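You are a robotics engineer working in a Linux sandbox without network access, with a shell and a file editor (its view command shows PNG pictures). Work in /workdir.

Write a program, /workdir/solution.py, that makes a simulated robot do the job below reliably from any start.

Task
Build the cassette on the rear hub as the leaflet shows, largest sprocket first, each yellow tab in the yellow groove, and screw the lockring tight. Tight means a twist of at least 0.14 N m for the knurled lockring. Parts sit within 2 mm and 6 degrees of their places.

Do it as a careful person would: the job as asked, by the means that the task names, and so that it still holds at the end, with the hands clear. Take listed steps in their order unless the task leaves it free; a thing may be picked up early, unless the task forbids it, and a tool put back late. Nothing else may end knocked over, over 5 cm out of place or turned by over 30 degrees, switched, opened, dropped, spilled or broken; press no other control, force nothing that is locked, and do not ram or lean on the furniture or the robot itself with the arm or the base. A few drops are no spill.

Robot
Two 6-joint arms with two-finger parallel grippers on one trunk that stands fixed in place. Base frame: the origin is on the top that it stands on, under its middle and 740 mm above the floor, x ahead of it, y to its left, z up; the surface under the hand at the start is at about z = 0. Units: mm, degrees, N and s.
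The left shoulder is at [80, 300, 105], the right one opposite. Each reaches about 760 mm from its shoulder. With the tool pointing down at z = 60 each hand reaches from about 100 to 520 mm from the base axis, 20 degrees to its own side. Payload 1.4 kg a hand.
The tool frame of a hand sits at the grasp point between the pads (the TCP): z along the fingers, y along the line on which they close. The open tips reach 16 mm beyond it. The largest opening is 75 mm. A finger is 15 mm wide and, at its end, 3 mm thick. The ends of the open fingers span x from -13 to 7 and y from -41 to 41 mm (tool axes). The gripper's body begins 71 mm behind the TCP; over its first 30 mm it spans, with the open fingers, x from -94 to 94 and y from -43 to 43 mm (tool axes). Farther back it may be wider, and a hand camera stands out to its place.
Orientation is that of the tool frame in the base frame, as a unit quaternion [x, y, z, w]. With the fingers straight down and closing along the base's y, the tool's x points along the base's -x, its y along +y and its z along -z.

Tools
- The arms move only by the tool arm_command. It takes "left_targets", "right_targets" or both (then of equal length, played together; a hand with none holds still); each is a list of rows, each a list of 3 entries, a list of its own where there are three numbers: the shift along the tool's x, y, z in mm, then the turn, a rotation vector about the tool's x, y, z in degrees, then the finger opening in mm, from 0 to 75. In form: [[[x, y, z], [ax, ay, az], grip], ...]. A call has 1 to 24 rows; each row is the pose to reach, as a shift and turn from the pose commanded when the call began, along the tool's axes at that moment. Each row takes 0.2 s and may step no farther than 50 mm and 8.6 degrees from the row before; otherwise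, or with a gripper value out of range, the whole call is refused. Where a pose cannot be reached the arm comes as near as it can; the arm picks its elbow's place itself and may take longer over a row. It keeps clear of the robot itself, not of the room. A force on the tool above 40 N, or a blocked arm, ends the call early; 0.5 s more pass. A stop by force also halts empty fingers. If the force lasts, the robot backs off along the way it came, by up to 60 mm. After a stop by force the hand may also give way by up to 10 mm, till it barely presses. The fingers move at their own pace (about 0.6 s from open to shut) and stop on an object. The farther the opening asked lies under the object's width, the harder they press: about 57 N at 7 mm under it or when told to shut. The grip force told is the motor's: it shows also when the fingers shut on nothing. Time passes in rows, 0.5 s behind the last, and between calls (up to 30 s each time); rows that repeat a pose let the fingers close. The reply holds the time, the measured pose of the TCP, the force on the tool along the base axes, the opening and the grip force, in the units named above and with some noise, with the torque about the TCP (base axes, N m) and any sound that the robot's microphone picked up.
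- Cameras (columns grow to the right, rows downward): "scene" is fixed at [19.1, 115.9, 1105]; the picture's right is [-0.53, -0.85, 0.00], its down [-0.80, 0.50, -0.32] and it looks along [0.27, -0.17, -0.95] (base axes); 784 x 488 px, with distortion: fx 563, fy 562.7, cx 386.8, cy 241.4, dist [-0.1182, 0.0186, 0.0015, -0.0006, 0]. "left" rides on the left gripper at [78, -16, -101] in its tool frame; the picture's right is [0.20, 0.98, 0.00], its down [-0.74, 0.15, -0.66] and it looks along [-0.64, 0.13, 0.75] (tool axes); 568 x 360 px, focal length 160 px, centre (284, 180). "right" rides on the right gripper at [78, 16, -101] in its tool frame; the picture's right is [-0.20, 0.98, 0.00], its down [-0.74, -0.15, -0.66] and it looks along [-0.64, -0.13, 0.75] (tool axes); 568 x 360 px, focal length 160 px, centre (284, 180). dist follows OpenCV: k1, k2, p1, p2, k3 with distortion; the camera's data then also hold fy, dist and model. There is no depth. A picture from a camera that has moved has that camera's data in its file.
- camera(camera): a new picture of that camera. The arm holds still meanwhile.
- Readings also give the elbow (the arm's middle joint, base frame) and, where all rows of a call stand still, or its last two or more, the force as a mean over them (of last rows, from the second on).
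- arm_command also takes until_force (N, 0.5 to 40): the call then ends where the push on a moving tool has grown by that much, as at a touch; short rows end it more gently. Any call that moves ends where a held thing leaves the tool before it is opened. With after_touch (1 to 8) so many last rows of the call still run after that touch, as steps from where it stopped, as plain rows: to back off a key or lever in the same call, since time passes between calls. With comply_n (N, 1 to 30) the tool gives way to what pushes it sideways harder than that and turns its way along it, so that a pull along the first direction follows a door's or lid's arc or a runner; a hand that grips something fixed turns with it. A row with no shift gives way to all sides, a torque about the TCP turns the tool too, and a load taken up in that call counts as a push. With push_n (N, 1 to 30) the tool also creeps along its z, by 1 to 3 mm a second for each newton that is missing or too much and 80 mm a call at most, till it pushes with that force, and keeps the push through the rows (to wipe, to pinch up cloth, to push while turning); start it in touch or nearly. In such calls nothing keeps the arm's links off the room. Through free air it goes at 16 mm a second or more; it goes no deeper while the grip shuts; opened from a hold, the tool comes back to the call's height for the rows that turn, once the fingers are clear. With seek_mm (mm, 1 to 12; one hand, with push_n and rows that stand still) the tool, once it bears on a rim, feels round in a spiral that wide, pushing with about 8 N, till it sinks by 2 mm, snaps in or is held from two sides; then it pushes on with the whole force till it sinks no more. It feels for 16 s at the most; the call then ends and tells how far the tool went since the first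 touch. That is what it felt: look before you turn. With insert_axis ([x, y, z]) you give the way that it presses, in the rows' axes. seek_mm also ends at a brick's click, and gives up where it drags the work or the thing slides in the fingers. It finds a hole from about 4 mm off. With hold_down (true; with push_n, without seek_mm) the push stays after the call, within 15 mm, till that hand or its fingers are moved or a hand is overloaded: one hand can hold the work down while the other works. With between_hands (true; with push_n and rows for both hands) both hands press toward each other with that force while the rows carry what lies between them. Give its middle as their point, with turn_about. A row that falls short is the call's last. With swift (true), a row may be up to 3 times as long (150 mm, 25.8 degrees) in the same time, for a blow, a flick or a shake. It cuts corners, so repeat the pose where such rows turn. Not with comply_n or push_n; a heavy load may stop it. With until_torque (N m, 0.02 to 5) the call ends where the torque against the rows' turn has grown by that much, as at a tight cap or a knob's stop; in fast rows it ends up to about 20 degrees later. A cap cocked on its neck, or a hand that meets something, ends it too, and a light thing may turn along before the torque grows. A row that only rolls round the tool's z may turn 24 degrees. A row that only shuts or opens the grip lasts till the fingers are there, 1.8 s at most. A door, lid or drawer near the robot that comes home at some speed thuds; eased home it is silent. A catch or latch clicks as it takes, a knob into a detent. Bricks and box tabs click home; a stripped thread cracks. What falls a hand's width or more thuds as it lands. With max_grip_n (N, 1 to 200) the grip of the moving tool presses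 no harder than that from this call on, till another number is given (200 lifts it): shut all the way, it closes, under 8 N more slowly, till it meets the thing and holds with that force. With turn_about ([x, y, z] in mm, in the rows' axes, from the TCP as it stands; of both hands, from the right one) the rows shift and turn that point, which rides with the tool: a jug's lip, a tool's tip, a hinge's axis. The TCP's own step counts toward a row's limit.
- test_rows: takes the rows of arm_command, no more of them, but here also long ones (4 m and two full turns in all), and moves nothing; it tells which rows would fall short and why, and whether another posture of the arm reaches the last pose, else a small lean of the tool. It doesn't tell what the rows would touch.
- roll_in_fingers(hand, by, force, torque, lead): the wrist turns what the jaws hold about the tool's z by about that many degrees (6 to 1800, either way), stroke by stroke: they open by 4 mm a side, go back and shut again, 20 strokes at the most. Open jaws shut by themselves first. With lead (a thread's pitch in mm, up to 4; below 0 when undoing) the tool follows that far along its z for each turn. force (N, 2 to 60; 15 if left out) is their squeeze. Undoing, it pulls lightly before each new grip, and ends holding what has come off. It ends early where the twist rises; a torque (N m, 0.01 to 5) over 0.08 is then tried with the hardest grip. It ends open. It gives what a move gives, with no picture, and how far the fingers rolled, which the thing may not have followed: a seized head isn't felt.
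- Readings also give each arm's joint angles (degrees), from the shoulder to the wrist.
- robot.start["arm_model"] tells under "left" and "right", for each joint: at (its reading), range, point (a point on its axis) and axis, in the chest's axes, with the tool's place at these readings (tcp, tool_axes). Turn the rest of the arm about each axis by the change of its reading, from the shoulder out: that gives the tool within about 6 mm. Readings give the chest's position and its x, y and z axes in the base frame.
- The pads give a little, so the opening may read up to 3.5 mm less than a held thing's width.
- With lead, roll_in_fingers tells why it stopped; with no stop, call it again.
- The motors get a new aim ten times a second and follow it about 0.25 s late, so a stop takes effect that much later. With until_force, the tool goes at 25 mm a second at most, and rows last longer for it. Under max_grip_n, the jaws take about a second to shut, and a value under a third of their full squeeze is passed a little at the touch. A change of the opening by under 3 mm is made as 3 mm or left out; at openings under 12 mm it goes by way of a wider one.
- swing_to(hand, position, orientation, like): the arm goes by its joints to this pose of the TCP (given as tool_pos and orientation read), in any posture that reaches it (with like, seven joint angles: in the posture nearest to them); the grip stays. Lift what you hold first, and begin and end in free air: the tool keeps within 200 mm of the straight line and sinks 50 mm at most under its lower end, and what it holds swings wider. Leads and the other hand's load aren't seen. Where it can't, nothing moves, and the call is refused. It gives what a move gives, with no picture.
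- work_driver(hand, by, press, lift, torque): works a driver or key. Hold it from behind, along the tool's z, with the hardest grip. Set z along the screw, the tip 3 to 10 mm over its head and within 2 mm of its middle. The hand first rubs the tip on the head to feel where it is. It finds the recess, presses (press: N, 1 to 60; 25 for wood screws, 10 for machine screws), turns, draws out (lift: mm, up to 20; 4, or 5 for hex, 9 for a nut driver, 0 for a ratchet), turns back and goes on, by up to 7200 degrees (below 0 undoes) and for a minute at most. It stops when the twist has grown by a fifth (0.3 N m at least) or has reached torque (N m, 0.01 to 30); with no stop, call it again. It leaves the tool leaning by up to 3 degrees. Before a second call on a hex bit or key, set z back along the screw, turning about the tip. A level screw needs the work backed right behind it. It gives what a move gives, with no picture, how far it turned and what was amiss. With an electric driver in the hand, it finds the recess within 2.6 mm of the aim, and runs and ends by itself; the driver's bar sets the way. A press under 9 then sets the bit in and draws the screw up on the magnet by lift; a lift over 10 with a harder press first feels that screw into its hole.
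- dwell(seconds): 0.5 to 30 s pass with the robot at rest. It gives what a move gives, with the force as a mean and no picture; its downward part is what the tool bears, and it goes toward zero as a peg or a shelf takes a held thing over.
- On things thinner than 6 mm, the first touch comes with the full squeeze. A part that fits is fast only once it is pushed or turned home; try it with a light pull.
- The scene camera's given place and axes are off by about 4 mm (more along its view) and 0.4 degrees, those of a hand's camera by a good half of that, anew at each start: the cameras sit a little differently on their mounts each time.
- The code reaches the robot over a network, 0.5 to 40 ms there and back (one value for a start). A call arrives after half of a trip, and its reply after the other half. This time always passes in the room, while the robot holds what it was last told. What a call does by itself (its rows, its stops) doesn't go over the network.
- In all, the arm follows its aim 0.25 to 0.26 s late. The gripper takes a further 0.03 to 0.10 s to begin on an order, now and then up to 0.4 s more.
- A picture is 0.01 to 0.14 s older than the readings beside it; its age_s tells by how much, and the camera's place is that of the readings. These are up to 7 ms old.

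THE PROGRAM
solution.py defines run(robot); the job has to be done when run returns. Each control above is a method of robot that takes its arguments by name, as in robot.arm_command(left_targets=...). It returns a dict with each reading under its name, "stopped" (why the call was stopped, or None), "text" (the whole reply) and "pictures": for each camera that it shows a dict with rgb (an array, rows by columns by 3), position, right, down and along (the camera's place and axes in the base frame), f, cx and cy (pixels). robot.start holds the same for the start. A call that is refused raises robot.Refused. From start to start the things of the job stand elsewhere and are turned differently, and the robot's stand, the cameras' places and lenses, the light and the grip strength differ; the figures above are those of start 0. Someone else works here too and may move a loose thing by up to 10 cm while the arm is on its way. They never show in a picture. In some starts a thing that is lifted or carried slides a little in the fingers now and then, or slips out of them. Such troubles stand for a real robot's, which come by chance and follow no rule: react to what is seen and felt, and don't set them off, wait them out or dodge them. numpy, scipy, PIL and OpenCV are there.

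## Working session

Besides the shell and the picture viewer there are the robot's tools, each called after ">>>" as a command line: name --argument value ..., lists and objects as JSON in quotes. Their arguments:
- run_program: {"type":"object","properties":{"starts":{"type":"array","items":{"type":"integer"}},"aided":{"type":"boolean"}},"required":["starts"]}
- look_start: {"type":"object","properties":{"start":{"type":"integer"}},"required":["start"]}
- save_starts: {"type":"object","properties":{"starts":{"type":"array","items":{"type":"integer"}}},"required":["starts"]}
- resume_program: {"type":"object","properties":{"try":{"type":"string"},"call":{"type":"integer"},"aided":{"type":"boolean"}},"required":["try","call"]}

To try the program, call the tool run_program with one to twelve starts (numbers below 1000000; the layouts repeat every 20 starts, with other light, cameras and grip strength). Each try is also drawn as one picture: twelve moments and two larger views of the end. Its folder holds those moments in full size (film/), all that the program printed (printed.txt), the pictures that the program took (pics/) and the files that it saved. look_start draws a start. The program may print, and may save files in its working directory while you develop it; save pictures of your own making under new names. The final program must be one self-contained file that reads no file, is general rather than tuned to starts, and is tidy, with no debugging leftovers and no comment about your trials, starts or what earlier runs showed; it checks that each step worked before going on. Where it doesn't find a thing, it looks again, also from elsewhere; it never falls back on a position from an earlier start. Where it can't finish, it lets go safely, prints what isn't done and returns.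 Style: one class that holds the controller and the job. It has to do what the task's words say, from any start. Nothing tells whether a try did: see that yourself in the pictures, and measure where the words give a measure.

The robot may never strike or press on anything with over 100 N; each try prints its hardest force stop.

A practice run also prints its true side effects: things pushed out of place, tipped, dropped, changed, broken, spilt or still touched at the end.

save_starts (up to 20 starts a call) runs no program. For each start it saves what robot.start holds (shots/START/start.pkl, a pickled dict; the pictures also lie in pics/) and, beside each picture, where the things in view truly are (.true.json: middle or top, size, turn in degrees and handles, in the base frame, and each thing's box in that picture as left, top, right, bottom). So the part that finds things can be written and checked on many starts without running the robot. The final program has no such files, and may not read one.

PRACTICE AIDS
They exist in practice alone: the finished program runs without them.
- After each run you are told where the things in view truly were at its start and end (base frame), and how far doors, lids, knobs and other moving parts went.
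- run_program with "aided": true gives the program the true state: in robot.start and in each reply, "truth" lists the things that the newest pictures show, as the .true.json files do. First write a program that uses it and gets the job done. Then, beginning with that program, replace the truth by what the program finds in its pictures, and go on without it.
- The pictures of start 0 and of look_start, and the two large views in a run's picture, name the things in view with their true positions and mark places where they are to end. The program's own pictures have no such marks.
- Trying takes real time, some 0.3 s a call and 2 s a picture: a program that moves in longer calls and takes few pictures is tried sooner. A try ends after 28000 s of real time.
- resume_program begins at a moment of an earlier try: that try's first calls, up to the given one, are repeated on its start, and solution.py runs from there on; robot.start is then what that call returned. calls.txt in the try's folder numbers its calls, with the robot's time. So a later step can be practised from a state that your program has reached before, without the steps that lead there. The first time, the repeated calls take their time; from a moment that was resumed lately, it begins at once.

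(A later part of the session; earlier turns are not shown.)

```bash
cd /workdir && cat src/job.py
```

```text
# The arms.

JOINTS = [0, 1, 3, 4, 5, 6]
FRICTION = (.3, .75, .55, .42, .38, .42)  # degrees by which a moving joint trails its aim
PLAY = np.array([.17, 0, 0, 0, 0, 0])  # degrees by which a link can lie off its motor, either way
MARGIN = np.array([5, 5, 17, 6, 8, 8])  # degrees that a plan keeps from the joints' limits
STIFFNESS = np.array([1.3, 1.3, 1.3, .45, .3, .18])  # N m per degree that a joint lies off its aim
SCATTER = np.array([.16, .12, .4, .16, .14, .14])  # degrees by which a moved joint misses
TIP = pose(6.8, 0, 15)  # the fingers' lowest corner when the hand leans back
BODY = np.array([(x, y, z) for x in (-94, -45, 0, 45, 94) for y in (-50, 0, 50) for z in (-71, -120)])
BOARD, CRUISE = 9, 185  # heights of the board, and of the fingertips on their way
SHOULDER, CAP = -35.7, 7.3  # heights over the top of the splines: where the first sprocket lies, and the axle's bright cap


def forward(arm, q, part=np.eye(4)):
    """The pose of the tool (or of a part in it) at the joint angles q, and its change per degree of each joint."""
    M, axes, points = np.eye(4), [], []
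    for axis, point, angle in zip(arm.axes, arm.points, q - arm.rest):
        axes.append(M[:3, :3] @ axis)
        points.append(apply(M, point))
        turn = pose(0, 0, 0, *axis * angle)
        turn[:3, 3] = point - turn[:3, :3] @ point
        M = M @ turn
    M = M @ arm.flange @ part
    return M, np.vstack([np.radians(np.cross(axes, M[:3, 3] - np.array(points))).T, np.array(axes).T])


def solve(arm, goal, q, margin=2, offset=0):
    """Joint angles for a pose of the tool, and by how much they miss it. Out of reach, the hand leans further."""
    weight, low, high = np.array([1, 1, 1, .7, .7, .7]), arm.limits[:, 0] + margin, arm.limits[:, 1] - margin
    for _ in range(30):
        M, J = forward(arm, q + offset, TIP)
        miss, J = gap(goal @ TIP, M) * weight, J * weight[:, None]
        step = np.linalg.solve(J.T @ J + .001 * np.eye(6), J.T @ miss)
        J = J * ~((q <= low) & (step < 0) | (q >= high) & (step > 0))
        step = np.linalg.solve(J.T @ J + .001 * np.eye(6), J.T @ miss)
        before, q = q, np.clip(q + step / max(1, abs(step).max() / 20), low, high)
        if abs(q - before).max() < .01:
            break
    return q, norm(miss)


def between(A, B, t):
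    M = A @ pose(0, 0, 0, *rvec(inv(A) @ B) * t)
    M[:3, 3] = A[:3, 3] + (B[:3, 3] - A[:3, 3]) * t
    return M


def chain(keys, step, turn):
    """Poses along the straight lines from key to key."""
    poses = []
    for A, B in zip(keys, keys[1:]):
        way = gap(B, A)
        n = int(max(norm(way[:3]) / step, norm(way[3:]) / turn)) + 1
        poses += [between(A, B, k / n) for k in range(1, n + 1)]
    return poses


def hand(lean, x=0, y=0, z=0):
    """The tool's pose with the fingertips at this place, the camera towards +x and the hand leaning that way."""
    return pose(x, y, z, ay=lean) @ pose(ax=180) @ inv(TIP)


def raised(M, height):
    return pose(z=max(0, height - (M @ TIP)[2, 3])) @ M


class Trouble(Exception):
    """A step did not work and cannot be mended."""


class Cassette:
    def __init__(self, robot):
        self.robot, self.hub, self.parts, self.stack = robot, hub(), [], []
        for teeth in range(28, 14, -2):
            self.parts += [sprocket(teeth, 1.8), spacer()]
        self.parts += [sprocket(14, 1.8), sprocket(12, 4.3), lockring()]
        self.things = [self.hub] + self.parts
        self.arms = [self.make_arm(side, robot.start) for side in ('left', 'right')]
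        for k, item in enumerate(self.arms + self.things):
            item.slot, item.M = slice(6 * k, 6 * k + 6), None
        self.doubt = np.zeros((6 * k + 6, 6 * k + 6))
        for arm in self.arms:
            joints = inv(forward(arm, arm.q)[1])
            self.doubt[arm.slot, arm.slot] = joints @ spread(5, 5, 5, 3, 3, 3) @ joints.T

    # Moving.

    def make_arm(self, side, start):
        model, chest = start['arm_model'][side], pose(*start['chest position'])
        axes = np.array(model['axis'])[JOINTS]
        arm = Bag(side=side, axes=axes / norm(axes, axis=1)[:, None], points=apply(chest, model['point'])[JOINTS],
                  rest=np.array(model['at'])[JOINTS], limits=np.array(model['range'])[JOINTS],
                  flange=chest @ pose(*model['tcp'], *rvec(np.array(model['tool_axes']).T)), offset=np.zeros(6), grip=75,
                  held=None, lag=np.c_[np.zeros(6), FRICTION], lag_doubt=np.tile(spread(.3, .15), (6, 1, 1)))
        arm.limits[2, 0] = 30  # a straighter elbow follows its aim badly
        arm.q = arm.rest
        self.read(arm, start)
        arm.aim = arm.motors
        view = make_view(start['pictures'][side])
        tool = inv(view.pose) @ self.tool(arm)
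        arm.mount = inv(search(view, tool, finger_edges(arm.width), spread(4, 4, 4, .3, .3, .3)).M)
        return arm

    def read(self, arm, reply):
        side = arm.side
        told = pose(*reply[side + '_tool_pos'], *Rotation.from_quat(reply[side + '_orientation']).as_rotvec(degrees=True))
        arm.motors = solve(arm, told, np.array(reply[side + '_joint angles'])[JOINTS], -30)[0]
        arm.q = np.clip(arm.q, arm.motors - PLAY, arm.motors + PLAY)
        arm.width, arm.torque = reply[side + '_width'], np.array(reply[side + '_wrist_torque'])

    def tool(self, arm):
        """Where the tool is believed to be."""
        return forward(arm, arm.q + arm.offset)[0]

    def command(self, arm, aims, **options):
        origin, before = inv(forward(arm, arm.aim)[0]), arm.q
        rows = [six(origin @ forward(arm, aim)[0]).tolist() for aim in aims]
        reply = self.robot.arm_command(**{arm.side + '_targets': [[row[:3], row[3:], arm.grip] for row in rows]}, **options)
        for aim in aims:
            arm.q = np.clip(arm.q, aim - arm.lag @ [1, 1] - PLAY, aim - arm.lag @ [1, -1] + PLAY)
        self.read(arm, reply)
        cut = reply['stopped'] or 'out of reach' in reply['text']
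        arm.aim = arm.motors if cut else aims[-1]
        travel = abs(arm.q - before)
        self.loosen(arm, *.01 + .04 * travel + np.minimum(travel, [.15, 0, 0, 0, .15, .15]))
        arm.lag_doubt += spread(.025 + .008 * travel.max(), .01 + .004 * travel.max())
        if cut:
            arm.lag[:, 0], arm.lag_doubt[:, 0, 0] = 0, .5
        if arm.held and arm.width < arm.held_width - 4:
            arm.held.last, arm.held = self.tool(arm) @ arm.hold, None
            raise Trouble('it slipped out of the fingers')
        return not cut

    def play(self, arm, path, free=True, **options):
        """Follow a list of joint angles; False if stopped. A moving joint is led by what its friction holds it back,
        and a still one is aimed at the middle of its friction, where it stays put."""
        aims, mark, way = [arm.aim], arm.q, np.zeros(6)
        for q in path:
            moving = abs(q - mark) > .02
            way, mark = np.where(moving, np.sign(q - mark), way), np.where(moving, q, mark)
            if not free:
                way = np.clip((q - arm.q) / .15, -1, 1)
            aim = q + arm.lag[:, 0] + (arm.lag[:, 1] + PLAY) * way + (arm.motors - arm.q) * (1 - abs(way))
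            aim = np.clip(aim, arm.limits[:, 0] + .3, arm.limits[:, 1] - .3)
            step = gap(forward(arm, aim)[0], forward(arm, aims[-1])[0])
            aims += list(np.linspace(aims[-1], aim, int(max(norm(step[:3]) / 42, norm(step[3:]) / 7.5)) + 2)[1:])
        for k in range(1, len(aims), 24):
            if not self.command(arm, aims[k:k + 24], **options):
                return False
        for j in np.flatnonzero(way * free):
            h = np.array([1, way[j]])
            gain = arm.lag_doubt[j] @ h / (h @ arm.lag_doubt[j] @ h + SCATTER[j] ** 2)
            arm.lag[j] += gain * np.clip(q[j] + PLAY[j] * way[j] - arm.motors[j], -.7, .7)
            arm.lag_doubt[j] -= np.outer(gain, h @ arm.lag_doubt[j])
        return True

    def follow(self, arm, goals, **options):
        path = [arm.q]
        for goal in goals:
            path.append(solve(arm, goal, path[-1], offset=arm.offset)[0])
        return self.play(arm, path[1:], **options)

    def go(self, arm, *goals, step=30, **options):
        """Move the tool along straight lines, easing off at the end."""
        poses = chain([self.tool(arm), *goals], step, 6)
        if step > 6:
            poses[-1:] = [between(([self.tool(arm)] + poses)[-2], poses[-1], t) for t in (.65, .9, 1)]
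        return self.follow(arm, poses, **options)

    def travel(self, arm, goal):
        """Move the tool over the hub's height to the goal."""
        here = self.tool(arm)
        direct = all(self.clearance(M) > 40 for M in chain([here, goal], 20, 10)) and not arm.held
        low = max((here @ TIP)[2, 3], (goal @ TIP)[2, 3], 60)
        return self.go(arm, *(raised(M, low if direct else CRUISE) for M in (here, goal)), goal)

    def settle(self, arm, goal, part, within):
        """Bring a part (pose in the tool) within these bounds of the goal, by those joints that are worth their scatter."""
        axes, resting = np.kron(np.eye(2), goal[:3, :3].T) / np.array(within)[:, None], False
        for tries in range(20):
            M, J = forward(arm, arm.q + arm.offset, part)
            miss, J = axes @ gap(goal, M), axes @ J
            best, step = .8 * miss @ miss, None
            for use in product((0, 1), repeat=6):
                K = J * use
                x = np.linalg.solve(K.T @ K + .05 * np.eye(6), K.T @ miss)
                cost = norm(miss - K @ x) ** 2 + norm(.4 * SCATTER * K) ** 2
                if cost < best:
                    best, step = cost, x
            if abs(miss).max() < 1 + tries / 25 or step is None or abs(step).max() > 5:
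                if resting:
                    break
                resting = self.play(arm, [arm.q])
            else:
                resting = not self.play(arm, [arm.q + step * share for share in (.2, .6, 1)])

    def jaws(self, arm, opening, force=200):
        arm.grip, arm.held = float(np.clip(opening, 0, 75)), None
        self.command(arm, [arm.aim] * (6 if opening < arm.width else 4), max_grip_n=force)

    def post(self, arm, x, y, z, lean=0):
        return pose(x, y, az=bearing(arm.points[0, :2] - (x, y))) @ hand(lean, z=z)

    def park(self, arm):
        goal = self.post(arm, arm.points[0, 0] + 170, arm.points[0, 1] * 1.35, CRUISE)
        if norm(gap(goal, self.tool(arm))[:3]) > 40:
            self.travel(arm, goal)

    def clearance(self, tool):
        """How far the hand keeps from the hub and its sprockets."""
        points = apply(tool, np.vstack([BODY, finger_corners(60, 1), finger_corners(60, -1)]))
        if self.hub.M is None:
            return points[:, 2].min() - 130
        x, y, z = apply(inv(self.hub.M), points).T
        return np.maximum(np.hypot(x, y) - 60, z - 9).min()

    # Seeing. One Kalman filter holds the joints' unknown offsets and the poses of all things.

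    def loosen(self, item, *sigmas):
        self.doubt[item.slot, item.slot] += spread(*sigmas)

    def put(self, thing, M, *sigmas, like=None):
        """Believe that the thing is at M, either on its own or fixed to another thing."""
        thing.M = M
        self.doubt[thing.slot] = self.doubt[like.slot] if like else 0
        self.doubt[:, thing.slot] = self.doubt[:, like.slot] if like else 0
        self.loosen(thing, *sigmas)

    def in_sight(self, view, thing):
        """The thing's edges that neither the hub nor what is on it hides."""
        rows, eye = thing.edges, view.pose[:3, 3]
        if thing is self.hub:
            front = bearing(apply(inv(thing.M), eye))
            flanges = [arc(29.5, front + np.r_[45:131:12, -45:-131:-12], z=z, wall=2.2) for z in (-41.4, -94.1)]
            rows = np.vstack([rows, *flanges, arc(8.5, front + np.arange(-84, 85, 6), LIGHT, z=CAP)])
        if self.hub.M is None:
            return rows
        points, eye = apply(inv(self.hub.M) @ thing.M, rows[:, :3]), apply(inv(self.hub.M), eye)
        seen = np.ones(len(rows), bool)
        discs = [(17, z - 3) for z in range(-120, 4, 4)] + [(29.5, -44), (29.5, -97)]
        for r, z in discs + [(part.radius, part.seat) for part in self.stack if part is not thing]:
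            t = ((z - points[:, 2]) / (eye[2] - points[:, 2]))[:, None]
            inside = norm(points[:, :2] * (1 - t) + t * eye[:2], axis=1) < r + 1
            seen &= ~inside | (points[:, 2] > z - .5) | (r == 17) & (rows[:, 12] == YELLOW[2]) & (thing is self.hub)
        return rows[seen]

    def worth(self, view, thing):
        """About how much the picture can tell of the thing."""
        P = apply(inv(view.pose) @ thing.M, self.in_sight(view, thing)[:, :3])
        if len(P) < 20 or (view.pose[2, 3] - thing.M[2, 3]) < .3 * norm(P, axis=1).min():
            return 0
        free = (sample(view.free, project(view, P)[None])[0] > .99) & (P[:, 2] > 20)
        return (free * (100 / norm(P, axis=1)) ** 2).sum() * (free.sum() > (25 if thing in self.stack else .3 * len(thing.edges)))

    def locate(self, arm, view, thing, start=None, least=.5):
        """Fit the thing in the picture and correct all beliefs by it; None if it is not where it should be."""
        guess, edges = inv(view.pose) @ thing.M, self.in_sight(view, thing)
        H = np.zeros((6, len(self.doubt)))
        H[:, arm.slot], H[:, thing.slot] = -forward(arm, arm.q + arm.offset, inv(self.tool(arm)) @ thing.M)[1], np.eye(6)
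        H = np.kron(np.eye(2), thing.M[:3, :3].T) @ H
        ray = np.r_[inv(guess)[:3, 3], 0, 0, 0]
        S = H @ self.doubt @ H.T + .003 ** 2 * np.outer(ray, ray) + spread(*[.001 * norm(ray)] * 3, .2, .2, .2)
        fit = search(view, guess, edges, S) if start is None else refine(view, start, edges, guess, S)
        self.note('fit', thing, fit)
        if fit.score < least or fit.surprise > 40:
            return None
        gain = self.doubt @ H.T @ inv(S)
        self.doubt -= gain @ (S - fit.cov) @ gain.T
        for _ in range(1 + (norm(fit.step) > 3)):
            change = gain @ six(inv(thing.M) @ view.pose @ fit.M)
            for item in self.arms:
                item.offset = item.offset + change[item.slot]
            for item in self.things:
                item.M = None if item.M is None else nudged(item.M, change[item.slot])
            view.pose = self.tool(arm) @ arm.mount
        return fit

    def look(self, arm, target=None):
        """Take a picture and fit what the hand holds, the target and the best landmarks."""
        view = make_view(self.robot.camera(camera=arm.side)['pictures'][arm.side])
        view.pose, view.found, camera = self.tool(arm) @ arm.mount, [], inv(arm.mount)
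        for points in finger_corners(arm.width, 1), finger_corners(arm.width, -1), list(product((-35, 25), (-65, 65), (-55, -110))):
            view.free[patch(view, apply(camera, points), 2)] = 0
        self.note('picture', arm, view)
        if arm.held:
            self.see_held(arm, view)
        covered = [part for part in self.stack[1:-2] + self.stack[-2:-1] * (self.stack[-2:-1] and self.stack[-2].kind == 'spacer' or 0)]
        worth = {thing: self.worth(view, thing) * (.4 if thing.kind == 'spacer' else 1)
                 for thing in self.things if thing.M is not None and thing not in covered}
        marks = sorted((thing for thing in worth if worth[thing] > 6), key=worth.get, reverse=True)[:6]
        for thing in marks + [target] * (target not in marks + [None]):
            if self.locate(arm, view, thing):
                view.found.append(thing)
        self.note('looked', arm, view)
        return view

    def see_held(self, arm, view):
        """Find the held part between the fingers, also if it has slid."""
        guess, edges, axes = inv(arm.mount) @ arm.hold, arm.held.edges, np.kron(np.eye(2), arm.hold[:3, :3])
        fit, slid = (search(view, guess, edges, axes.T @ cov @ axes) for cov in (spread(.7, .3, .7, 1, 2, 1), spread(4, 1, 4, 3, 8, 5)))
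        self.note('held', arm.held, fit, slid)
        fit = slid if slid.score > fit.score + .06 else fit
        arm.hold, view.hold_score = arm.mount @ fit.M, fit.score
        rim, bore = (apply(fit.M, circle(r, 24, z=-arm.held.thick / 2)[:, :3]) for r in (arm.held.radius + 1, 16))
        view.free[patch(view, rim, 2) & (~patch(view, bore, -1) | (arm.held.kind == 'lockring'))] = 0

    def spot(self, arm, view, things):
        """Search the whole picture for those of these things whose place is not known."""
        found, lost = [], [thing for thing in things if thing.M is None and thing is not arm.held]
        for thing in {thing.name: thing for thing in lost}.values():
            far = 550 if thing is self.hub else self.hub.M[0, 3] + 150 - thing.radius
            for M in candidates(view, thing, 7 if thing.kind == 'spacer' else 3, far):
                found.append((thing.name, identify(view, thing, M, 1 if view.found else 3)))
                self.note('candidate', thing, M, found[-1][1], 0)
        for name, fit in sorted(found, key=lambda entry: -entry[1].score):
            thing, M = next((thing for thing in lost if thing.name == name and thing.M is None), None), view.pose @ fit.M
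            if thing and fit.score > .52 and all(other.M is None or norm(other.M[:2, 3] - M[:2, 3]) > .8 * max(other.radius, thing.radius)
                                                 for other in self.things):
                self.put(thing, pose(*M[:2, 3], thing.rest, az=yaw_of(M)), 50, 50, .15, .1, .1, 20)
                if self.locate(arm, view, thing, fit.M):
                    view.found.append(thing)
                else:
                    thing.M = None

    def survey(self, wanted, places, height):
        """Look from one place after another until all these things are found."""
        for x, y in places:
            if all(thing.M is not None for thing in wanted):
                break
            arm, other = self.arms[::1 if y > 0 else -1]
            goal = self.post(arm, x, y, height)
            self.park(other)
            self.jaws(arm, 75)
            self.travel(arm, goal if self.clearance(goal) > 25 else raised(goal, CRUISE))
            self.spot(arm, self.look(arm), wanted)
        return all(thing.M is not None for thing in wanted)

    def find_all(self):
        if not self.survey([self.hub], product((300, 230, 370), (-130, 130, -10, -280, 280)), CRUISE):
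            raise Trouble('the hub was not found')
        x, y = self.hub.M[:2, 3]
        self.survey(self.parts, [(x + dx, y + dy) for dx in (-100, 10) for dy in (-260, -130, 130, 260)], 80)

    # Handling.

    def plan(self, part):
        """The arm and grip that reach both the part and the hub with the least lean. A part that is too wide for
        the jaws is taken between its bore and its rim, with the fingertips hardly showing below it."""
        plans, wide = [], part.radius > 36
        depth = part.thick + (1.5 if wide else 2.5 if part.thick < 4 else .5 if part.kind == 'sprocket' else -.5)
        depth = min(depth, part.M[2, 3] - BOARD - .5)
        tilt = 0 if part.kind == 'lockring' else 20 if wide else 14 if part.thick < 4 else 10
        for arm, turn, side in product(self.arms, range(-60, 61, 10), (1, -1) if wide else (0,)):
            to_part, to_hub = (bearing(arm.points[0] - thing.M[:3, 3]) for thing in (part, self.hub))
            to_hub = wrap(to_hub - yaw_of(self.hub.M))
            if part.kind == 'sprocket':
                yaw = at_hub = turn + 90 * side
            else:
                yaw, at_hub = turn - yaw_of(part.M) + (yaw_of(self.hub.M) if part.kind == 'spacer' else to_part), to_hub
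                if part.kind == 'spacer' and abs(turn) > 45:
                    continue
            dip = min((-62, -20, 20, 62), key=lambda a: abs(a - turn)) if part.kind == 'sprocket' else at_hub
            askew = abs(wrap(yaw + yaw_of(part.M) - to_part)) + abs(at_hub - to_hub)
            for lean in (14, 10, *range(16, 39, 2)):
                h, slope = depth - part.thick / 2, np.tan(np.radians(lean))
                grip = hand(lean, (min(h / slope, 11.5) - h * slope) / 2, side * (part.radius + 16) / 2, -depth)
                plans.append(Bag(
                    arm=arm, part=part, wide=wide, tilt=tilt, below=depth - part.thick, lean=lean, turn=dip,
                    frame=pose(az=yaw - at_hub + dip), at=turn, grip=pose(az=yaw) @ grip, width=part.radius - 16 if wide else 2 * part.radius,
                    cost=abs(lean - 14) + .05 * askew + .02 * norm(arm.points[0] - part.M[:3, 3]) + (((turn - dip) / 15) ** 2 + abs(dip) / 30) * (part.kind == 'sprocket')))
        for plan in sorted(plans, key=lambda plan: plan.cost):
            goals = [self.top(plan) @ pose(z=z, ay=t) @ inv(plan.frame) @ plan.grip for z, t in ((0, 8 * wide), (12, tilt))] + [part.M @ plan.grip]
            if self.has_room(part, plan) and all(solve(plan.arm, goal, plan.arm.rest, MARGIN)[1] < .5 for goal in goals) and self.allowed(plan):
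                return plan

    def allowed(self, plan):
        """Whether the robot lets the hand come this near to its own body."""
        arm, goal = plan.arm, plan.part.M @ plan.grip
        inwards = (arm.points[0] - goal[:3, 3]) * [1, 1, 0]
        goals = raised(self.tool(arm), CRUISE), raised(goal, CRUISE), pose(*8 * inwards / norm(inwards) - [0, 0, 5]) @ goal
        origin = inv(forward(arm, arm.aim)[0])
        rows = [six(origin @ forward(arm, solve(arm, goal, arm.rest, offset=arm.offset)[0])[0]).tolist() for goal in goals]
        text = self.robot.test_rows(**{arm.side + '_targets': [[row[:3], row[3:], 60] for row in rows]})['text']
        self.note('test', plan.part, text[:200]) if 'fall short' in text else 0
        return 'row 3' not in text

    def has_room(self, part, plan):
        tool = part.M @ plan.grip
        tips = apply(tool, [(x, y * (plan.width / 2 + 10), 15) for x in (-8, 8) for y in (-1, 1)])
        others = [other for other in self.parts if other is not part and other.M is not None and other not in self.stack]
        if self.clearance(tool) < 5 or norm((tool @ plan.arm.mount)[:2, 3] - plan.arm.points[0, :2]) < 105:
            return False
        return all(norm(tips[:, :2] - other.M[:2, 3], axis=1).min() > other.radius + 2 for other in others)

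    def pick(self, part, plan):
        arm = plan.arm
        self.park(self.arms[arm is self.arms[0]])
        arm.grip = min(75, plan.width + 13)
        self.travel(arm, pose(z=50) @ part.M @ plan.grip)
        for height in (10, 0, None):
            if part not in self.look(arm, part).found:
                part.last, part.M = part.M, None
                raise Trouble('it was not where it had been seen')
            if height is not None:
                self.go(arm, pose(z=height) @ part.M @ plan.grip, step=20 if height else 4)
        self.settle(arm, part.M, inv(plan.grip), (1.6, 1.6, .6, 1, 1, 2.5))
        self.jaws(arm, plan.width - 10)
        self.loosen(part, 1.5, 1.5, .25, .7, .7, 2)
        view = self.look(arm, part)
        self.note('gripped', part, plan, self.below(plan, inv(self.tool(arm)) @ part.M))
        if part not in view.found or abs(arm.width - plan.width + 1) > 3.5 or abs(self.below(plan, inv(self.tool(arm)) @ part.M) - plan.below) > 1:
            self.jaws(arm, plan.width + 13)
            self.go(arm, pose(z=30) @ self.tool(arm), step=8)
            raise Trouble('the grip was not good')
        arm.held, arm.hold, arm.held_width, part.M = part, inv(self.tool(arm)) @ part.M, arm.width, None
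        self.go(arm, pose(z=15) @ self.tool(arm), step=5)

    def below(self, plan, hold):
        """How far the fingertip that is nearer to the part's middle stands out under it."""
        tips = apply(inv(hold), [finger_corners(plan.width, side)[0] for side in (-1, 1)])
        return -plan.part.thick - (tips[norm(tips[:, :2], axis=1).argmin(), 2] if plan.wide else tips[:, 2].mean())

    def top(self, plan):
        """The frame on top of the splines whose x points to the side that the part is tipped to."""
        return self.hub.M @ pose(az=plan.turn)

    def underside(self, plan):
        """The middle of the held part's underside, in the tool."""
        return plan.arm.hold @ plan.frame @ pose(z=-plan.part.thick)

    def over(self, plan, out, across, z, tilt, yaw=0):
        """The tool's pose that puts the held part there."""
        return self.top(plan) @ pose(out, across, z, ay=tilt) @ pose(az=yaw) @ inv(self.underside(plan))

    def where(self, plan):
        return six(inv(self.top(plan)) @ self.tool(plan.arm) @ self.underside(plan))

    def guide(self, plan, keys, step=1.5):
        return self.follow(plan.arm, chain([self.over(plan, *key) for key in keys], step, 2), free=False)

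    def press(self, plan, *keys):
        """Lead the held part through these places (out, across, z, tilt, yaw) while it bears inwards and down with these forces."""
        arm, q, path = plan.arm, plan.arm.q, []
        for *place, inwards, down in keys:
            q = solve(arm, self.over(plan, *place), q, offset=arm.offset)[0]
            lever = np.degrees(forward(arm, q + arm.offset, self.underside(plan))[1][:3]) / 1000
            path.append(q - self.top(plan)[:3, :3] @ [inwards, 0, down] @ lever / STIFFNESS)
        return self.play(arm, path, free=False)

    def hook(self, plan, side):
        """Lower the tipped part with its bore's low side outside the splines, pull it against them, sweep it
        sideways till the teeth mesh, and level it. Tells whether it then stays centred."""
        arm, tilt, k = plan.arm, plan.tilt, plan.tilt / 20
        q = solve(arm, self.over(plan, 2.3 + 1.2 * k, 2.5 * side, 4 * k, tilt), arm.q, offset=arm.offset)[0] + arm.offset
        lift = np.eye(6)[1] / forward(arm, q, self.underside(plan))[1][2, 1]
        start = forward(arm, q + 4 * lift, self.underside(plan))[0]
        self.go(arm, start @ inv(self.underside(plan)), step=4)
        self.look(arm, self.hub)
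        self.settle(arm, start, self.underside(plan), (1, .8, 2, 2, 2, 1))
        self.play(arm, [arm.q - lift * (self.where(plan)[2] - 2.5 * k) * n / 4 for n in range(1, 5)], free=False)
        self.note('down', plan.part, self.where(plan)[:3])
        self.press(plan, *np.linspace((*self.where(plan)[:2], 3.5 * k, tilt, 0, 0, 1), (2 * k, 2.5 * side, 3.5 * k, tilt, 0, 3, 1.7), 4))
        self.press(plan, *[(1.5 * k, v * side, 3 * k, tilt, 1.5 * (-1) ** (n // 2), 3, 1.7) for n, v in enumerate(np.linspace(2, -2.5, 10))])
        self.press(plan, *[(k, v * side, 2 * k, tilt, yaw, 3, 1.7) for v, yaw in zip((-1.5, -.5, .5, 1.5, 1, .5, 0), (1.5, 1.5, -1.5, -1.5, 1, 1, 0))])
        if plan.wide:
            self.press(plan, *np.linspace((k, 0, k, tilt, 0, 2.5, 1.7), (0, 0, .5, 6.8, 0, 2.5, 1.7), 7))
        else:
            self.press(plan, *np.linspace((k, 0, k, tilt, 0, 2.5, 1.7), (0, 0, -2, 0, 0, 1.5, 1.7), 7), (0, 0, -4, 0, 0, 0, 2), (0, 0, -5, 0, 0, 0, 2))
        self.look(arm, self.hub)
        out, across, z, roll, tilt, _ = self.where(plan)
        self.note('hooked', plan.part, self.where(plan), 'p%.1f' % self.below(plan, arm.hold))
        return z < 2.2 and abs(out) < .9 and abs(across) < 1.6 and abs(roll) < 4 and tilt < 8 if plan.wide else z < -2

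    def mount(self, part, plan):
        arm = plan.arm
        self.travel(arm, self.over(plan, 0, 0, 32, 0))
        self.go(arm, self.over(plan, 0, 0, 28, plan.tilt))
        self.look(arm, self.hub)
        self.go(arm, self.over(plan, 1, 0, 14, plan.tilt), step=10)
        for side in (1, -1, 1, -1, 1):
            if self.hook(plan, side):
                break
            out, across, z, _, tilt, _ = self.where(plan)
            self.guide(plan, [(out, across, z, tilt), (out, across, 5, tilt), (2, across, 8, plan.tilt)], 3)
        else:
            raise Trouble('hook')
        floor = part.seat - part.thick + self.below(plan, arm.hold)
        _, across, z, *_ = self.where(plan)
        if not plan.wide and floor < z - 3:
            self.go(arm, self.over(plan, 0, across, floor + 1, 0), step=4, free=False)
        self.jaws(arm, arm.width + 9)
        self.go(arm, raised(self.tool(arm), self.hub.M[2, 3] + 22), step=8)
        self.look(arm, self.hub)
        self.stack.append(part)
        self.put(part, self.hub.M @ pose(z=part.seat), .2, .2, .2, .1, .1, 1, like=self.hub)
        self.note('released', part, plan)

    def fetch(self, part):
        if part.M is None:
            x, y = getattr(part, 'last', self.hub.M)[:2, 3]
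            places = [(x - 40, y)] + [(self.hub.M[0, 3] + dx, self.hub.M[1, 3] + dy) for dx in (30, -60) for dy in (-190, 190, -300, 300)]
            if not self.survey([part], places, 80):
                raise Trouble('lost')
        plan = self.plan(part)
        self.note('plan', part, plan)
        self.pick(part, plan)
        return plan

    def build(self):
        self.find_all()
        self.proceed()

    def proceed(self):
        for part in self.parts[len(self.stack):-1]:
            seat = (self.stack[-1].seat if self.stack else SHOULDER) + part.thick
            if part.kind == 'spacer':
                spacers = [other for other in self.parts if other.kind == 'spacer' and other not in self.stack]
                part = min(spacers, key=lambda other: -other.M[1, 3] if other.M is not None else 1e9)
            part.seat = seat
            for _ in range(6):
                try:
                    self.mount(part, self.fetch(part))
                    break
                except Trouble as trouble:
                    print(trouble)
                    if str(trouble) in ('hook', 'lost', 'not seated'):
                        raise
            else:
                raise Trouble('gave up')

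    def note(self, *what):
        pass
```

```bash
cd /workdir && cat src/dev.py src/dbg.py src/y11.py src/y10.py mk.sh; ls runs | tail -12; tail -c 3500 runs/048_start4/printed.txt
```

```text
class Counted:
    def __init__(s,r,n=0): s.r=r; s.n=n; s.start=r.start; s.Refused=r.Refused; s.last=r.start; s.truth={}; s.calls=[]
    def __getattr__(s,k):
        f=getattr(s.r,k)
        def g(**kw):
            s.n+=1
            if s.n>4000: raise RuntimeError('too many calls')
            r=f(**kw)
            if k not in('camera','test_rows'):
                s.last=r
                if 'out of reach' in r['text']: print('  SHORT',s.n,[l for l in r['text'].split('\n') if 'out of reach' in l][0][50:200])
                if r['stopped']: print('  STOP',s.n,r['stopped'])
            t=r.get('truth')
            if t: s.truth=t
            return r
        return g
def flat(x): return ' '.join('%.1f'%v for v in np.ravel(x))
class Dev(Cassette):
    verbose=0; mute=('start','down','test')
    def __init__(s,robot):
        s.log=[]; s.moves=[]; s.fits=[]; super().__init__(robot)
    def true(s,t):
        T=s.robot.truth; T=T.get('things',[]) if isinstance(T,dict) else T
        T=[x for x in T if x['name'].startswith(truename(t))]
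        if t.kind=='spacer' or t.kind=='lockring': T=sorted(T,key=lambda x:-x['centre'][2])[:1]
        return [(x['centre'],x['yaw'],x['tilt']) for x in T]
    def command(s,arm,aims,**o):
        q=arm.motors; r=super().command(arm,aims,**o); s.moves.append((s.robot.n,arm.side,q,np.array(aims),arm.motors,arm.width,s.robot.last[arm.side+'_ft_force'],arm.torque)); return r
    def note(s,what,a,*m):
        n=s.robot.n
        if what=='picture':
            s.fits=[]; v=m[0]
            s.log.append(dict(n=n,tag='',side=a.side,rgb=v.image.astype(np.uint8),free=v.free>.5,pose0=v.pose,q=a.q,motors=a.motors,offset0=a.offset,mount=a.mount,width=a.width,truth=s.robot.truth,fits=s.fits))
        elif what=='looked':
            s.log[-1].update(pose=m[0].pose,offset=a.offset,held=a.held and a.held.name,hold=a.held and a.hold,things=[(t.name,t.M) for t in s.things],stack=[(t.name,t.seat) for t in s.stack],doubt=np.sqrt(np.diag(s.doubt)))
            if s.verbose: print('  look',n,len(s.log)-1,a.side[0],flat(gap(m[0].pose,s.log[-1]['pose0'])),'|',*['%s %.2f/%.0f'%(k[:3],f['score'],f['surprise']) for k,f in s.fits])
        elif what=='fit': s.fits.append((a.name,{k:v for k,v in vars(m[0]).items()}))
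        elif what=='held':
            s.fits.append(('held',vars(m[0]))); s.fits.append(('slid',vars(m[1])))
        elif what=='candidate':
            if s.verbose>1 and m[1].score>.45: print('   cand',a.name[:3],flat(m[0][:2,3]),'%.2f %.2f'%(m[1].score,m[2]))
        elif what=='plan':
            p=m[0]; print('#',n,a.name,p and (p.arm.side,p.lean,round(p.at)),flat(a.M[:3,3])); s.save('%d'%len(s.stack))
        elif what=='gripped':
            p=m[0]; s.log[-1]['tag']='grip '+a.name[:3]; print(' grip w%.1f p%.1f'%(p.arm.width-p.width,m[1]),end=';')
        elif what=='released': s.log[-1]['tag']='rel '+a.name[:3]; print(' released',len(s.log)-1,s.true(a),'want %.1f'%(140.8+a.seat-a.thick/2)); s.check(a)
        elif what in s.mute: pass
        else: print(' '+what,*[flat(x) if isinstance(x,np.ndarray) else x for x in m],end=';')
    def check(s,a):
        t=s.true(a)
        if t and abs(t[0][0][2]-(140.8+a.seat-a.thick/2))>1.6: raise Trouble('not seated')
    def dump(s):
        for e in s.log:
            if e['rgb'].ndim==3: e['rgb']=cv2.imencode('.png',e['rgb'])[1]; e['free']=np.packbits(e['free'])
        pickle.dump(dict(log=s.log,moves=s.moves,arms=[{k:v for k,v in vars(a).items() if k!='held'} for a in s.arms]),open('log.pkl','wb'))
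    def save(s,tag):
        d={k:x for k,x in vars(s).items() if k not in('robot','log','moves','fits')}
        class P(pickle.Pickler):
            def persistent_id(_,o):
                if isinstance(o,Bag):
                    if id(o) not in ids: ids[id(o)]=len(bags); bags.append(o)
                    return ids[id(o)]
        ids={};bags=[]
        with open('ck_%s.pkl'%tag,'wb') as f:
            P(f).dump((d,s.robot.n)); k=0
            while k<len(bags): P(f).dump(vars(bags[k])); k+=1
def resume(robot,run,tag,start='*'):
    bags={}
    class U(pickle.Unpickler):
        def persistent_load(_,k): return bags.setdefault(k,Bag())
    with open(glob.glob('/workdir/runs/%03d_start%s/ck_%s.pkl'%(run,start,tag))[0],'rb') as f:
        d,n=U(f).load(); k=0
        while k<len(bags): vars(bags[k]).update(U(f).load()); k+=1
    c=Dev.__new__(Dev); vars(c).update(d); c.robot=Counted(robot,n); c.log=[]; c.moves=[]; c.fits=[]; return c
def loadlog(run,start='*'):
    D=pickle.load(open(glob.glob('/workdir/runs/%03d_start%s/log.pkl'%(run,start))[0],'rb'))
    for e in D['log']: e['rgb']=cv2.imdecode(e['rgb'],1); e['free']=np.unpackbits(e['free']).reshape(360,568)
    return D
import pickle, json, glob, time
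np.set_printoptions(suppress=True,linewidth=200,precision=2)
def draw(v,M,mod,sc=4,pad=40,gamma=1,im=None):
    im=cv2.resize((255*(v.image/255)**gamma).astype(np.uint8),None,fx=sc,fy=sc,interpolation=cv2.INTER_CUBIC)
    u0=outline(v,M,mod)[1]; fr=sample(v.free,u0[None])[0]>.99; uv=(u0+.5)*sc-.5
    for u,f in zip(uv.clip(-9999,9999),fr): cv2.circle(im,tuple(int(round(k)) for k in u),1,(255,0,255) if f else (0,120,255),-1)
    a=np.maximum(uv.min(0).astype(int)-pad,0); b=np.maximum(uv.max(0).astype(int)+pad,a+10)
    return im[a[1]:b[1],a[0]:b[0]]
def mont(ims,cols,out='tmp/a.png'):
    H=max(i.shape[0] for i in ims);W=max(i.shape[1] for i in ims)
    ims=[cv2.copyMakeBorder(i,0,H-i.shape[0],0,W-i.shape[1],0) for i in ims]
    while len(ims)%cols: ims.append(ims[0]*0)
    cv2.imwrite(out,np.vstack([np.hstack(ims[i:i+cols]) for i in range(0,len(ims),cols)])[:,:,::-1])
def picfile(p):
    d=json.load(open(p[:-4]+'.json')); d['rgb']=cv2.imread(p)[:,:,::-1].copy(); return d
NAME={28:'twenty eight',26:'twenty six',24:'twenty four',22:'twenty two',20:'twenty tooth',18:'eighteen',16:'sixteen',14:'fourteen',12:'twelve'}
def truename(t): return NAME[int(t.name[:2])] if t.kind=='sprocket' else dict(spacer='cassette spacer',lockring='knurled',hub='rear hub')[t.kind]
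def logview(e):
    im=sharpened(e['rgb'].astype(np.float32))
    return Bag(image=im,log=np.log(cv2.GaussianBlur(im,(0,0),.6)+12),free=e['free'].astype(np.float32),f=159.7,c=np.array([283.5,179.5]),pose=e['pose'])
def model(n): return sprocket(int(n[:2]),4.3 if n[:2]=='12' else 1.8) if n[0].isdigit() else spacer() if n=='spacer' else lockring() if n=='lockring' else hub()
def run(robot):
    c=resume(robot,44,'lock',4); plan=c.plan_; arm=plan.arm; part=plan.part
    try:
        c.go(arm,c.over(plan,0,0,13,0),step=8); c.look(arm,c.hub)
        c.settle(arm,c.over(plan,0,0,12,0)@c.underside(plan),c.underside(plan),(.5,.5,2,1,1,5))
        c.press(plan,*np.linspace((0,0,11,0,0,0,0),(0,0,7,0,0,0,1),5))
        c.jaws(arm,50); c.put(part,c.hub.M@pose(z=15),.2,.2,1,.2,.2,1,like=c.hub); part.seat=15; c.stack.append(part)
        def at(a,dz=0): return c.top(plan)@pose(z=(inv(c.hub.M)@part.M)[2,3]+dz+.5,az=a)@inv(plan.frame)@plan.grip
        A=40; force=12; n=0
        c.follow(arm,[at(a) for a in np.linspace(0,A,7)[1:]])
        for k in range(50):
            c.look(arm,part); e=six(inv(at(A))@c.tool(arm))
            if abs(e[:3]/[2.5,2.5,1]).max()>1: c.settle(arm,at(A),np.eye(4),(2.5,2.5,1,2,2,4))
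            c.jaws(arm,0,force); w=arm.width
            c.follow(arm,[at(a) for a in np.linspace(A,-A,14)[1:]])
            T=arm.torque[2]; t=c.robot.last['text']
            if k%4==0 or T>.14: print(k,'e',flat(e[:3]),'z%.1f'%(inv(c.hub.M)@part.M)[2,3],c.true(part)[0][:2],'w',w,arm.width,'T',arm.torque,'lag6 %.1f'%(arm.aim-arm.motors)[5],'F',flat(c.robot.last[arm.side+'_ft_force']),c.robot.last[arm.side+'_finger_force'],[l for l in t.split('\n') if 'sound' in l or 'hear' in l])
            c.jaws(arm,50); part.M=pose(z=-2*A/360*(T<.2))@part.M; c.loosen(part,0,0,.15,0,0,0)
            c.follow(arm,[at(a) for a in np.linspace(-A,A,14)[1:]])
            if k==30: c.save('lock2'); print('#',c.robot.n)
            if T>.2:
                n+=1; force=(12,12,20,35,200,200,0)[n]
                if not force: break
        c.look(arm,part); print(c.true(part),c.true(c.hub),c.true(c.parts[0]))
    except Trouble as e: print('TROUBLE',e)
    finally: c.dump()
def run(robot):
    c=resume(robot,43,'15',4)
    try:
        for p in c.parts:
            if p.kind=='sprocket': p.edges=model(p.name).edges
        for p in c.stack: c.put(p,c.hub.M@pose(z=p.seat),.2,.2,.2,.1,.1,1,like=c.hub)
        c.proceed()
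        part=c.parts[-1]; plan=c.fetch(part); arm=plan.arm; print(arm.width)
        c.travel(arm, c.over(plan, 0, 0, 32, 0)); c.look(arm,c.hub); c.plan_=plan; c.save('lock'); print('#',c.robot.n)
    except Trouble as e: print('TROUBLE',e)
    finally: c.dump()
cd /workdir; cat src/vis.py src/job.py src/dbg.py src/dev.py > tmp/lib3.py; cat tmp/lib3.py src/$1.py > solution.py; python -c "import ast;ast.parse(open('solution.py').read())"
042_start1
042_start3
042_start5
043_start1
043_start3
043_start4
043_start6
044_start4
045_start4
046_start4
047_start4
048_start4
0 e -0.3 -1.5 0.1 z14.8 ([301.0, -30.0, 150.0], 38.0) w 37.7 37.7 T [0.1  0.03 0.07] lag6 0.5 F -2.5 -2.8 0.6 13.3 []
4 e 0.5 -1.0 0.0 z13.8 ([301.0, -30.0, 149.0], 82.0) w 37.5 36.8 T [-0.05  0.01  0.07] lag6 0.5 F -0.9 -1.1 -0.6 8.3 []
8 e 0.1 -1.5 0.6 z12.9 ([301.0, -30.0, 148.0], 155.0) w 37.5 36.8 T [-0.07  0.01  0.03] lag6 0.4 F -2.0 -0.4 -2.2 8.3 []
12 e -1.7 -2.7 -0.4 z12.1 ([302.0, -30.0, 148.0], -134.0) w 37.5 36.8 T [ 0.08 -0.02  0.08] lag6 0.2 F -2.1 -2.1 0.5 8.8 []
16 e 0.1 -0.3 0.0 z11.2 ([302.0, -30.0, 147.0], -61.0) w 37.5 36.8 T [0.14 0.04 0.07] lag6 0.3 F -1.9 -2.2 -0.5 9.0 []
20 e -0.3 -0.7 0.4 z10.3 ([302.0, -30.0, 146.0], 10.0) w 37.5 36.8 T [-0.01  0.02  0.03] lag6 0.5 F -1.4 -0.8 -0.1 9.4 []
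24 e -0.4 -0.7 0.5 z9.0 ([302.0, -30.0, 145.0], 82.0) w 37.5 36.8 T [0.01 0.1  0.05] lag6 0.5 F -1.9 0.0 1.7 8.8 []
28 e -1.1 -2.1 0.6 z8.2 ([302.0, -30.0, 144.0], 154.0) w 37.5 36.8 T [0.03 0.09 0.11] lag6 0.3 F -1.2 -0.4 1.9 8.6 []
  STOP 746 stopped in row 13 (right hand): the held thing left the tool; the commanded pose is now the measured one
# 748
  STOP 754 stopped in row 11 (right hand): the held thing left the tool; the commanded pose is now the measured one
32 e -2.9 -2.9 2.2 z7.3 ([302.0, -30.0, 144.0], 115.0) w 38.0 37.0 T [0.02 0.02 0.01] lag6 0.2 F -0.3 -0.3 -0.2 9.3 []
  STOP 774 stopped in row 13 (right hand): the held thing left the tool; the commanded pose is now the measured one
36 e -0.6 -0.1 -0.4 z6.9 ([302.0, -30.0, 144.0], 115.0) w 38.0 37.3 T [ 0.06  0.04 -0.03] lag6 0.8 F -1.4 -1.5 -0.5 7.6 []
40 e -0.3 0.6 -0.5 z6.5 ([302.0, -30.0, 144.0], 115.0) w 38.0 37.0 T [0.05 0.02 0.02] lag6 0.4 F -1.2 -1.6 0.3 8.0 []
44 e 1.2 -0.1 -0.4 z6.5 ([302.0, -30.0, 144.0], 115.0) w 38.0 37.0 T [0.06 0.01 0.04] lag6 0.3 F -0.6 -1.3 -0.6 8.9 []
  STOP 854 stopped in row 12 (right hand): the held thing left the tool; the commanded pose is now the measured one
48 e 1.5 1.8 -2.0 z6.5 ([302.0, -30.0, 144.0], 115.0) w 38.0 17.0 T [ 0.03 -0.09  0.01] lag6 0.0 F 1.3 -1.5 -1.3 1.2 []
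  STOP 859 stopped in row 11 (right hand): the held thing left the tool; the commanded pose is now the measured one
[([302.0, -30.0, 144.0], 115.0, 0)] [([302.0, -30.0, 79.0], -90.0, 0)] [([302.0, -31.0, 106.0], -90.0, 0)]
```

```bash
cd /workdir && ls runs/048_start4 runs/048_start4/film; ls runs/048_start4/pics | tail -5; tail -30 runs/048_start4/calls.txt | cut -c1-200; cat tmp/s.py; cat tmp/ov3.py
```

```text
runs/048_start4:
calls.txt
ck_lock2.pkl
film
film.png
log.pkl
pics
printed.txt
solution.py

runs/048_start4/film:
00_760s.png
01_803s.png
02_845s.png
03_891s.png
04_938s.png
05_988s.png
06_1040s.png
07_1097s.png
08_1156s.png
09_1218s.png
10_1283s.png
11_1327s.png
915_right.png
922_right.json
922_right.png
927_right.json
927_right.png
833 1274.4 s arm_command
834 1275.7 s arm_command
835 1278.8 s arm_command
836 1278.8 s camera
837 1280.1 s arm_command
838 1280.8 s arm_command
839 1283.3 s arm_command
840 1287.0 s arm_command
841 1288.5 s arm_command
842 1291.6 s arm_command
843 1291.6 s camera
844 1292.9 s arm_command
845 1293.6 s arm_command
846 1296.1 s arm_command
847 1299.8 s arm_command
848 1301.1 s arm_command
849 1304.2 s arm_command
850 1304.2 s camera
851 1305.5 s arm_command
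852 1306.2 s arm_command
853 1308.7 s arm_command
854 1311.8 s arm_command
855 1313.3 s arm_command
856 1316.5 s arm_command
857 1316.5 s camera
858 1319.1 s arm_command
859 1322.2 s arm_command
860 1323.7 s arm_command
861 1327.0 s arm_command
862 1327.0 s camera
import sys; sys.path.insert(0,'tmp')
from lib3 import *
# s.py run start idx,idx|a:b|tagprefix [scale] [box] [cols]
L=loadlog(int(sys.argv[1]),sys.argv[2])['log']; A=sys.argv[3:]
ids=range(*map(int,A[0].split(':'))) if ':' in A[0] else [i for i,e in enumerate(L) if e['tag'].startswith(A[0])] if A[0][0].isalpha() else [int(i) for i in A[0].split(',')]
sc=float(A[1]) if len(A)>1 else 2; b=[int(x) for x in (A[2] if len(A)>2 else '170,50,400,240').split(',')]
ims=[]
for i in ids:
    if i>=len(L): break
    im=cv2.resize(L[i]['rgb'][b[1]:b[3],b[0]:b[2]],None,fx=sc,fy=sc,interpolation=cv2.INTER_CUBIC); im=(255*(im/255)**.75).astype(np.uint8); cv2.putText(im,'%d %s'%(i,L[i]['tag']),(3,14),0,.5,(255,0,255),1); ims.append(im)
mont(ims,int(A[3]) if len(A)>3 else 4)
import sys; sys.path.insert(0,'tmp')
from lib3 import *
# ov3.py run start ids : overlay believed hub (all edges), held part
L=loadlog(int(sys.argv[1]),sys.argv[2])['log']; sc=float(sys.argv[4]) if len(sys.argv)>4 else 4
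b=[int(x) for x in (sys.argv[5] if len(sys.argv)>5 else '210,70,360,210').split(',')]
def model(n): return sprocket(int(n[:2]),4.3 if n[:2]=='12' else 1.8) if n[0].isdigit() else spacer() if n=='spacer' else lockring() if n=='lockring' else hub()
ims=[]
for i in map(int,sys.argv[3].split(',')):
    e=L[i]; v=logview(e); im=cv2.resize((255*(v.image/255)**.75).astype(np.uint8),None,fx=sc,fy=sc,interpolation=cv2.INTER_CUBIC)
    def dots(M,rows,col):
        for u in (outline(v,M,rows)[1]+.5)*sc-.5: cv2.circle(im,tuple(int(round(k)) for k in u.clip(-9999,9999)),1,col,-1)
    H=e['things'][0][1]; front=bearing(apply(inv(H),e['pose'][:3,3]))
    dots(inv(e['pose'])@H,np.vstack([hub().edges,arc(8.5,front+np.arange(-84,85,6),LIGHT,z=CAP)]),(0,255,0))
    if e['held']: dots(inv(e['mount'])@e['hold'],model(e['held']).edges,(255,0,255))
    for n,seat in e['stack'][-1:]: dots(inv(e['pose'])@H@pose(z=seat),model(n).edges,(0,255,255))
    for n,M in e['things'][1:]:
        if M is not None and M[2,3]<100: dots(inv(e['pose'])@M,model(n).edges,(255,0,0))
    ims.append(im[int(b[1]*sc):int(b[3]*sc),int(b[0]*sc):int(b[2]*sc)])
mont(ims,int(sys.argv[6]) if len(sys.argv)>6 else 3)
```

```bash
cd /workdir && python tmp/ov3.py 48 4 1,20,29,33,38,51 3.5 200,60,370,210
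```

```text
(no output)
```

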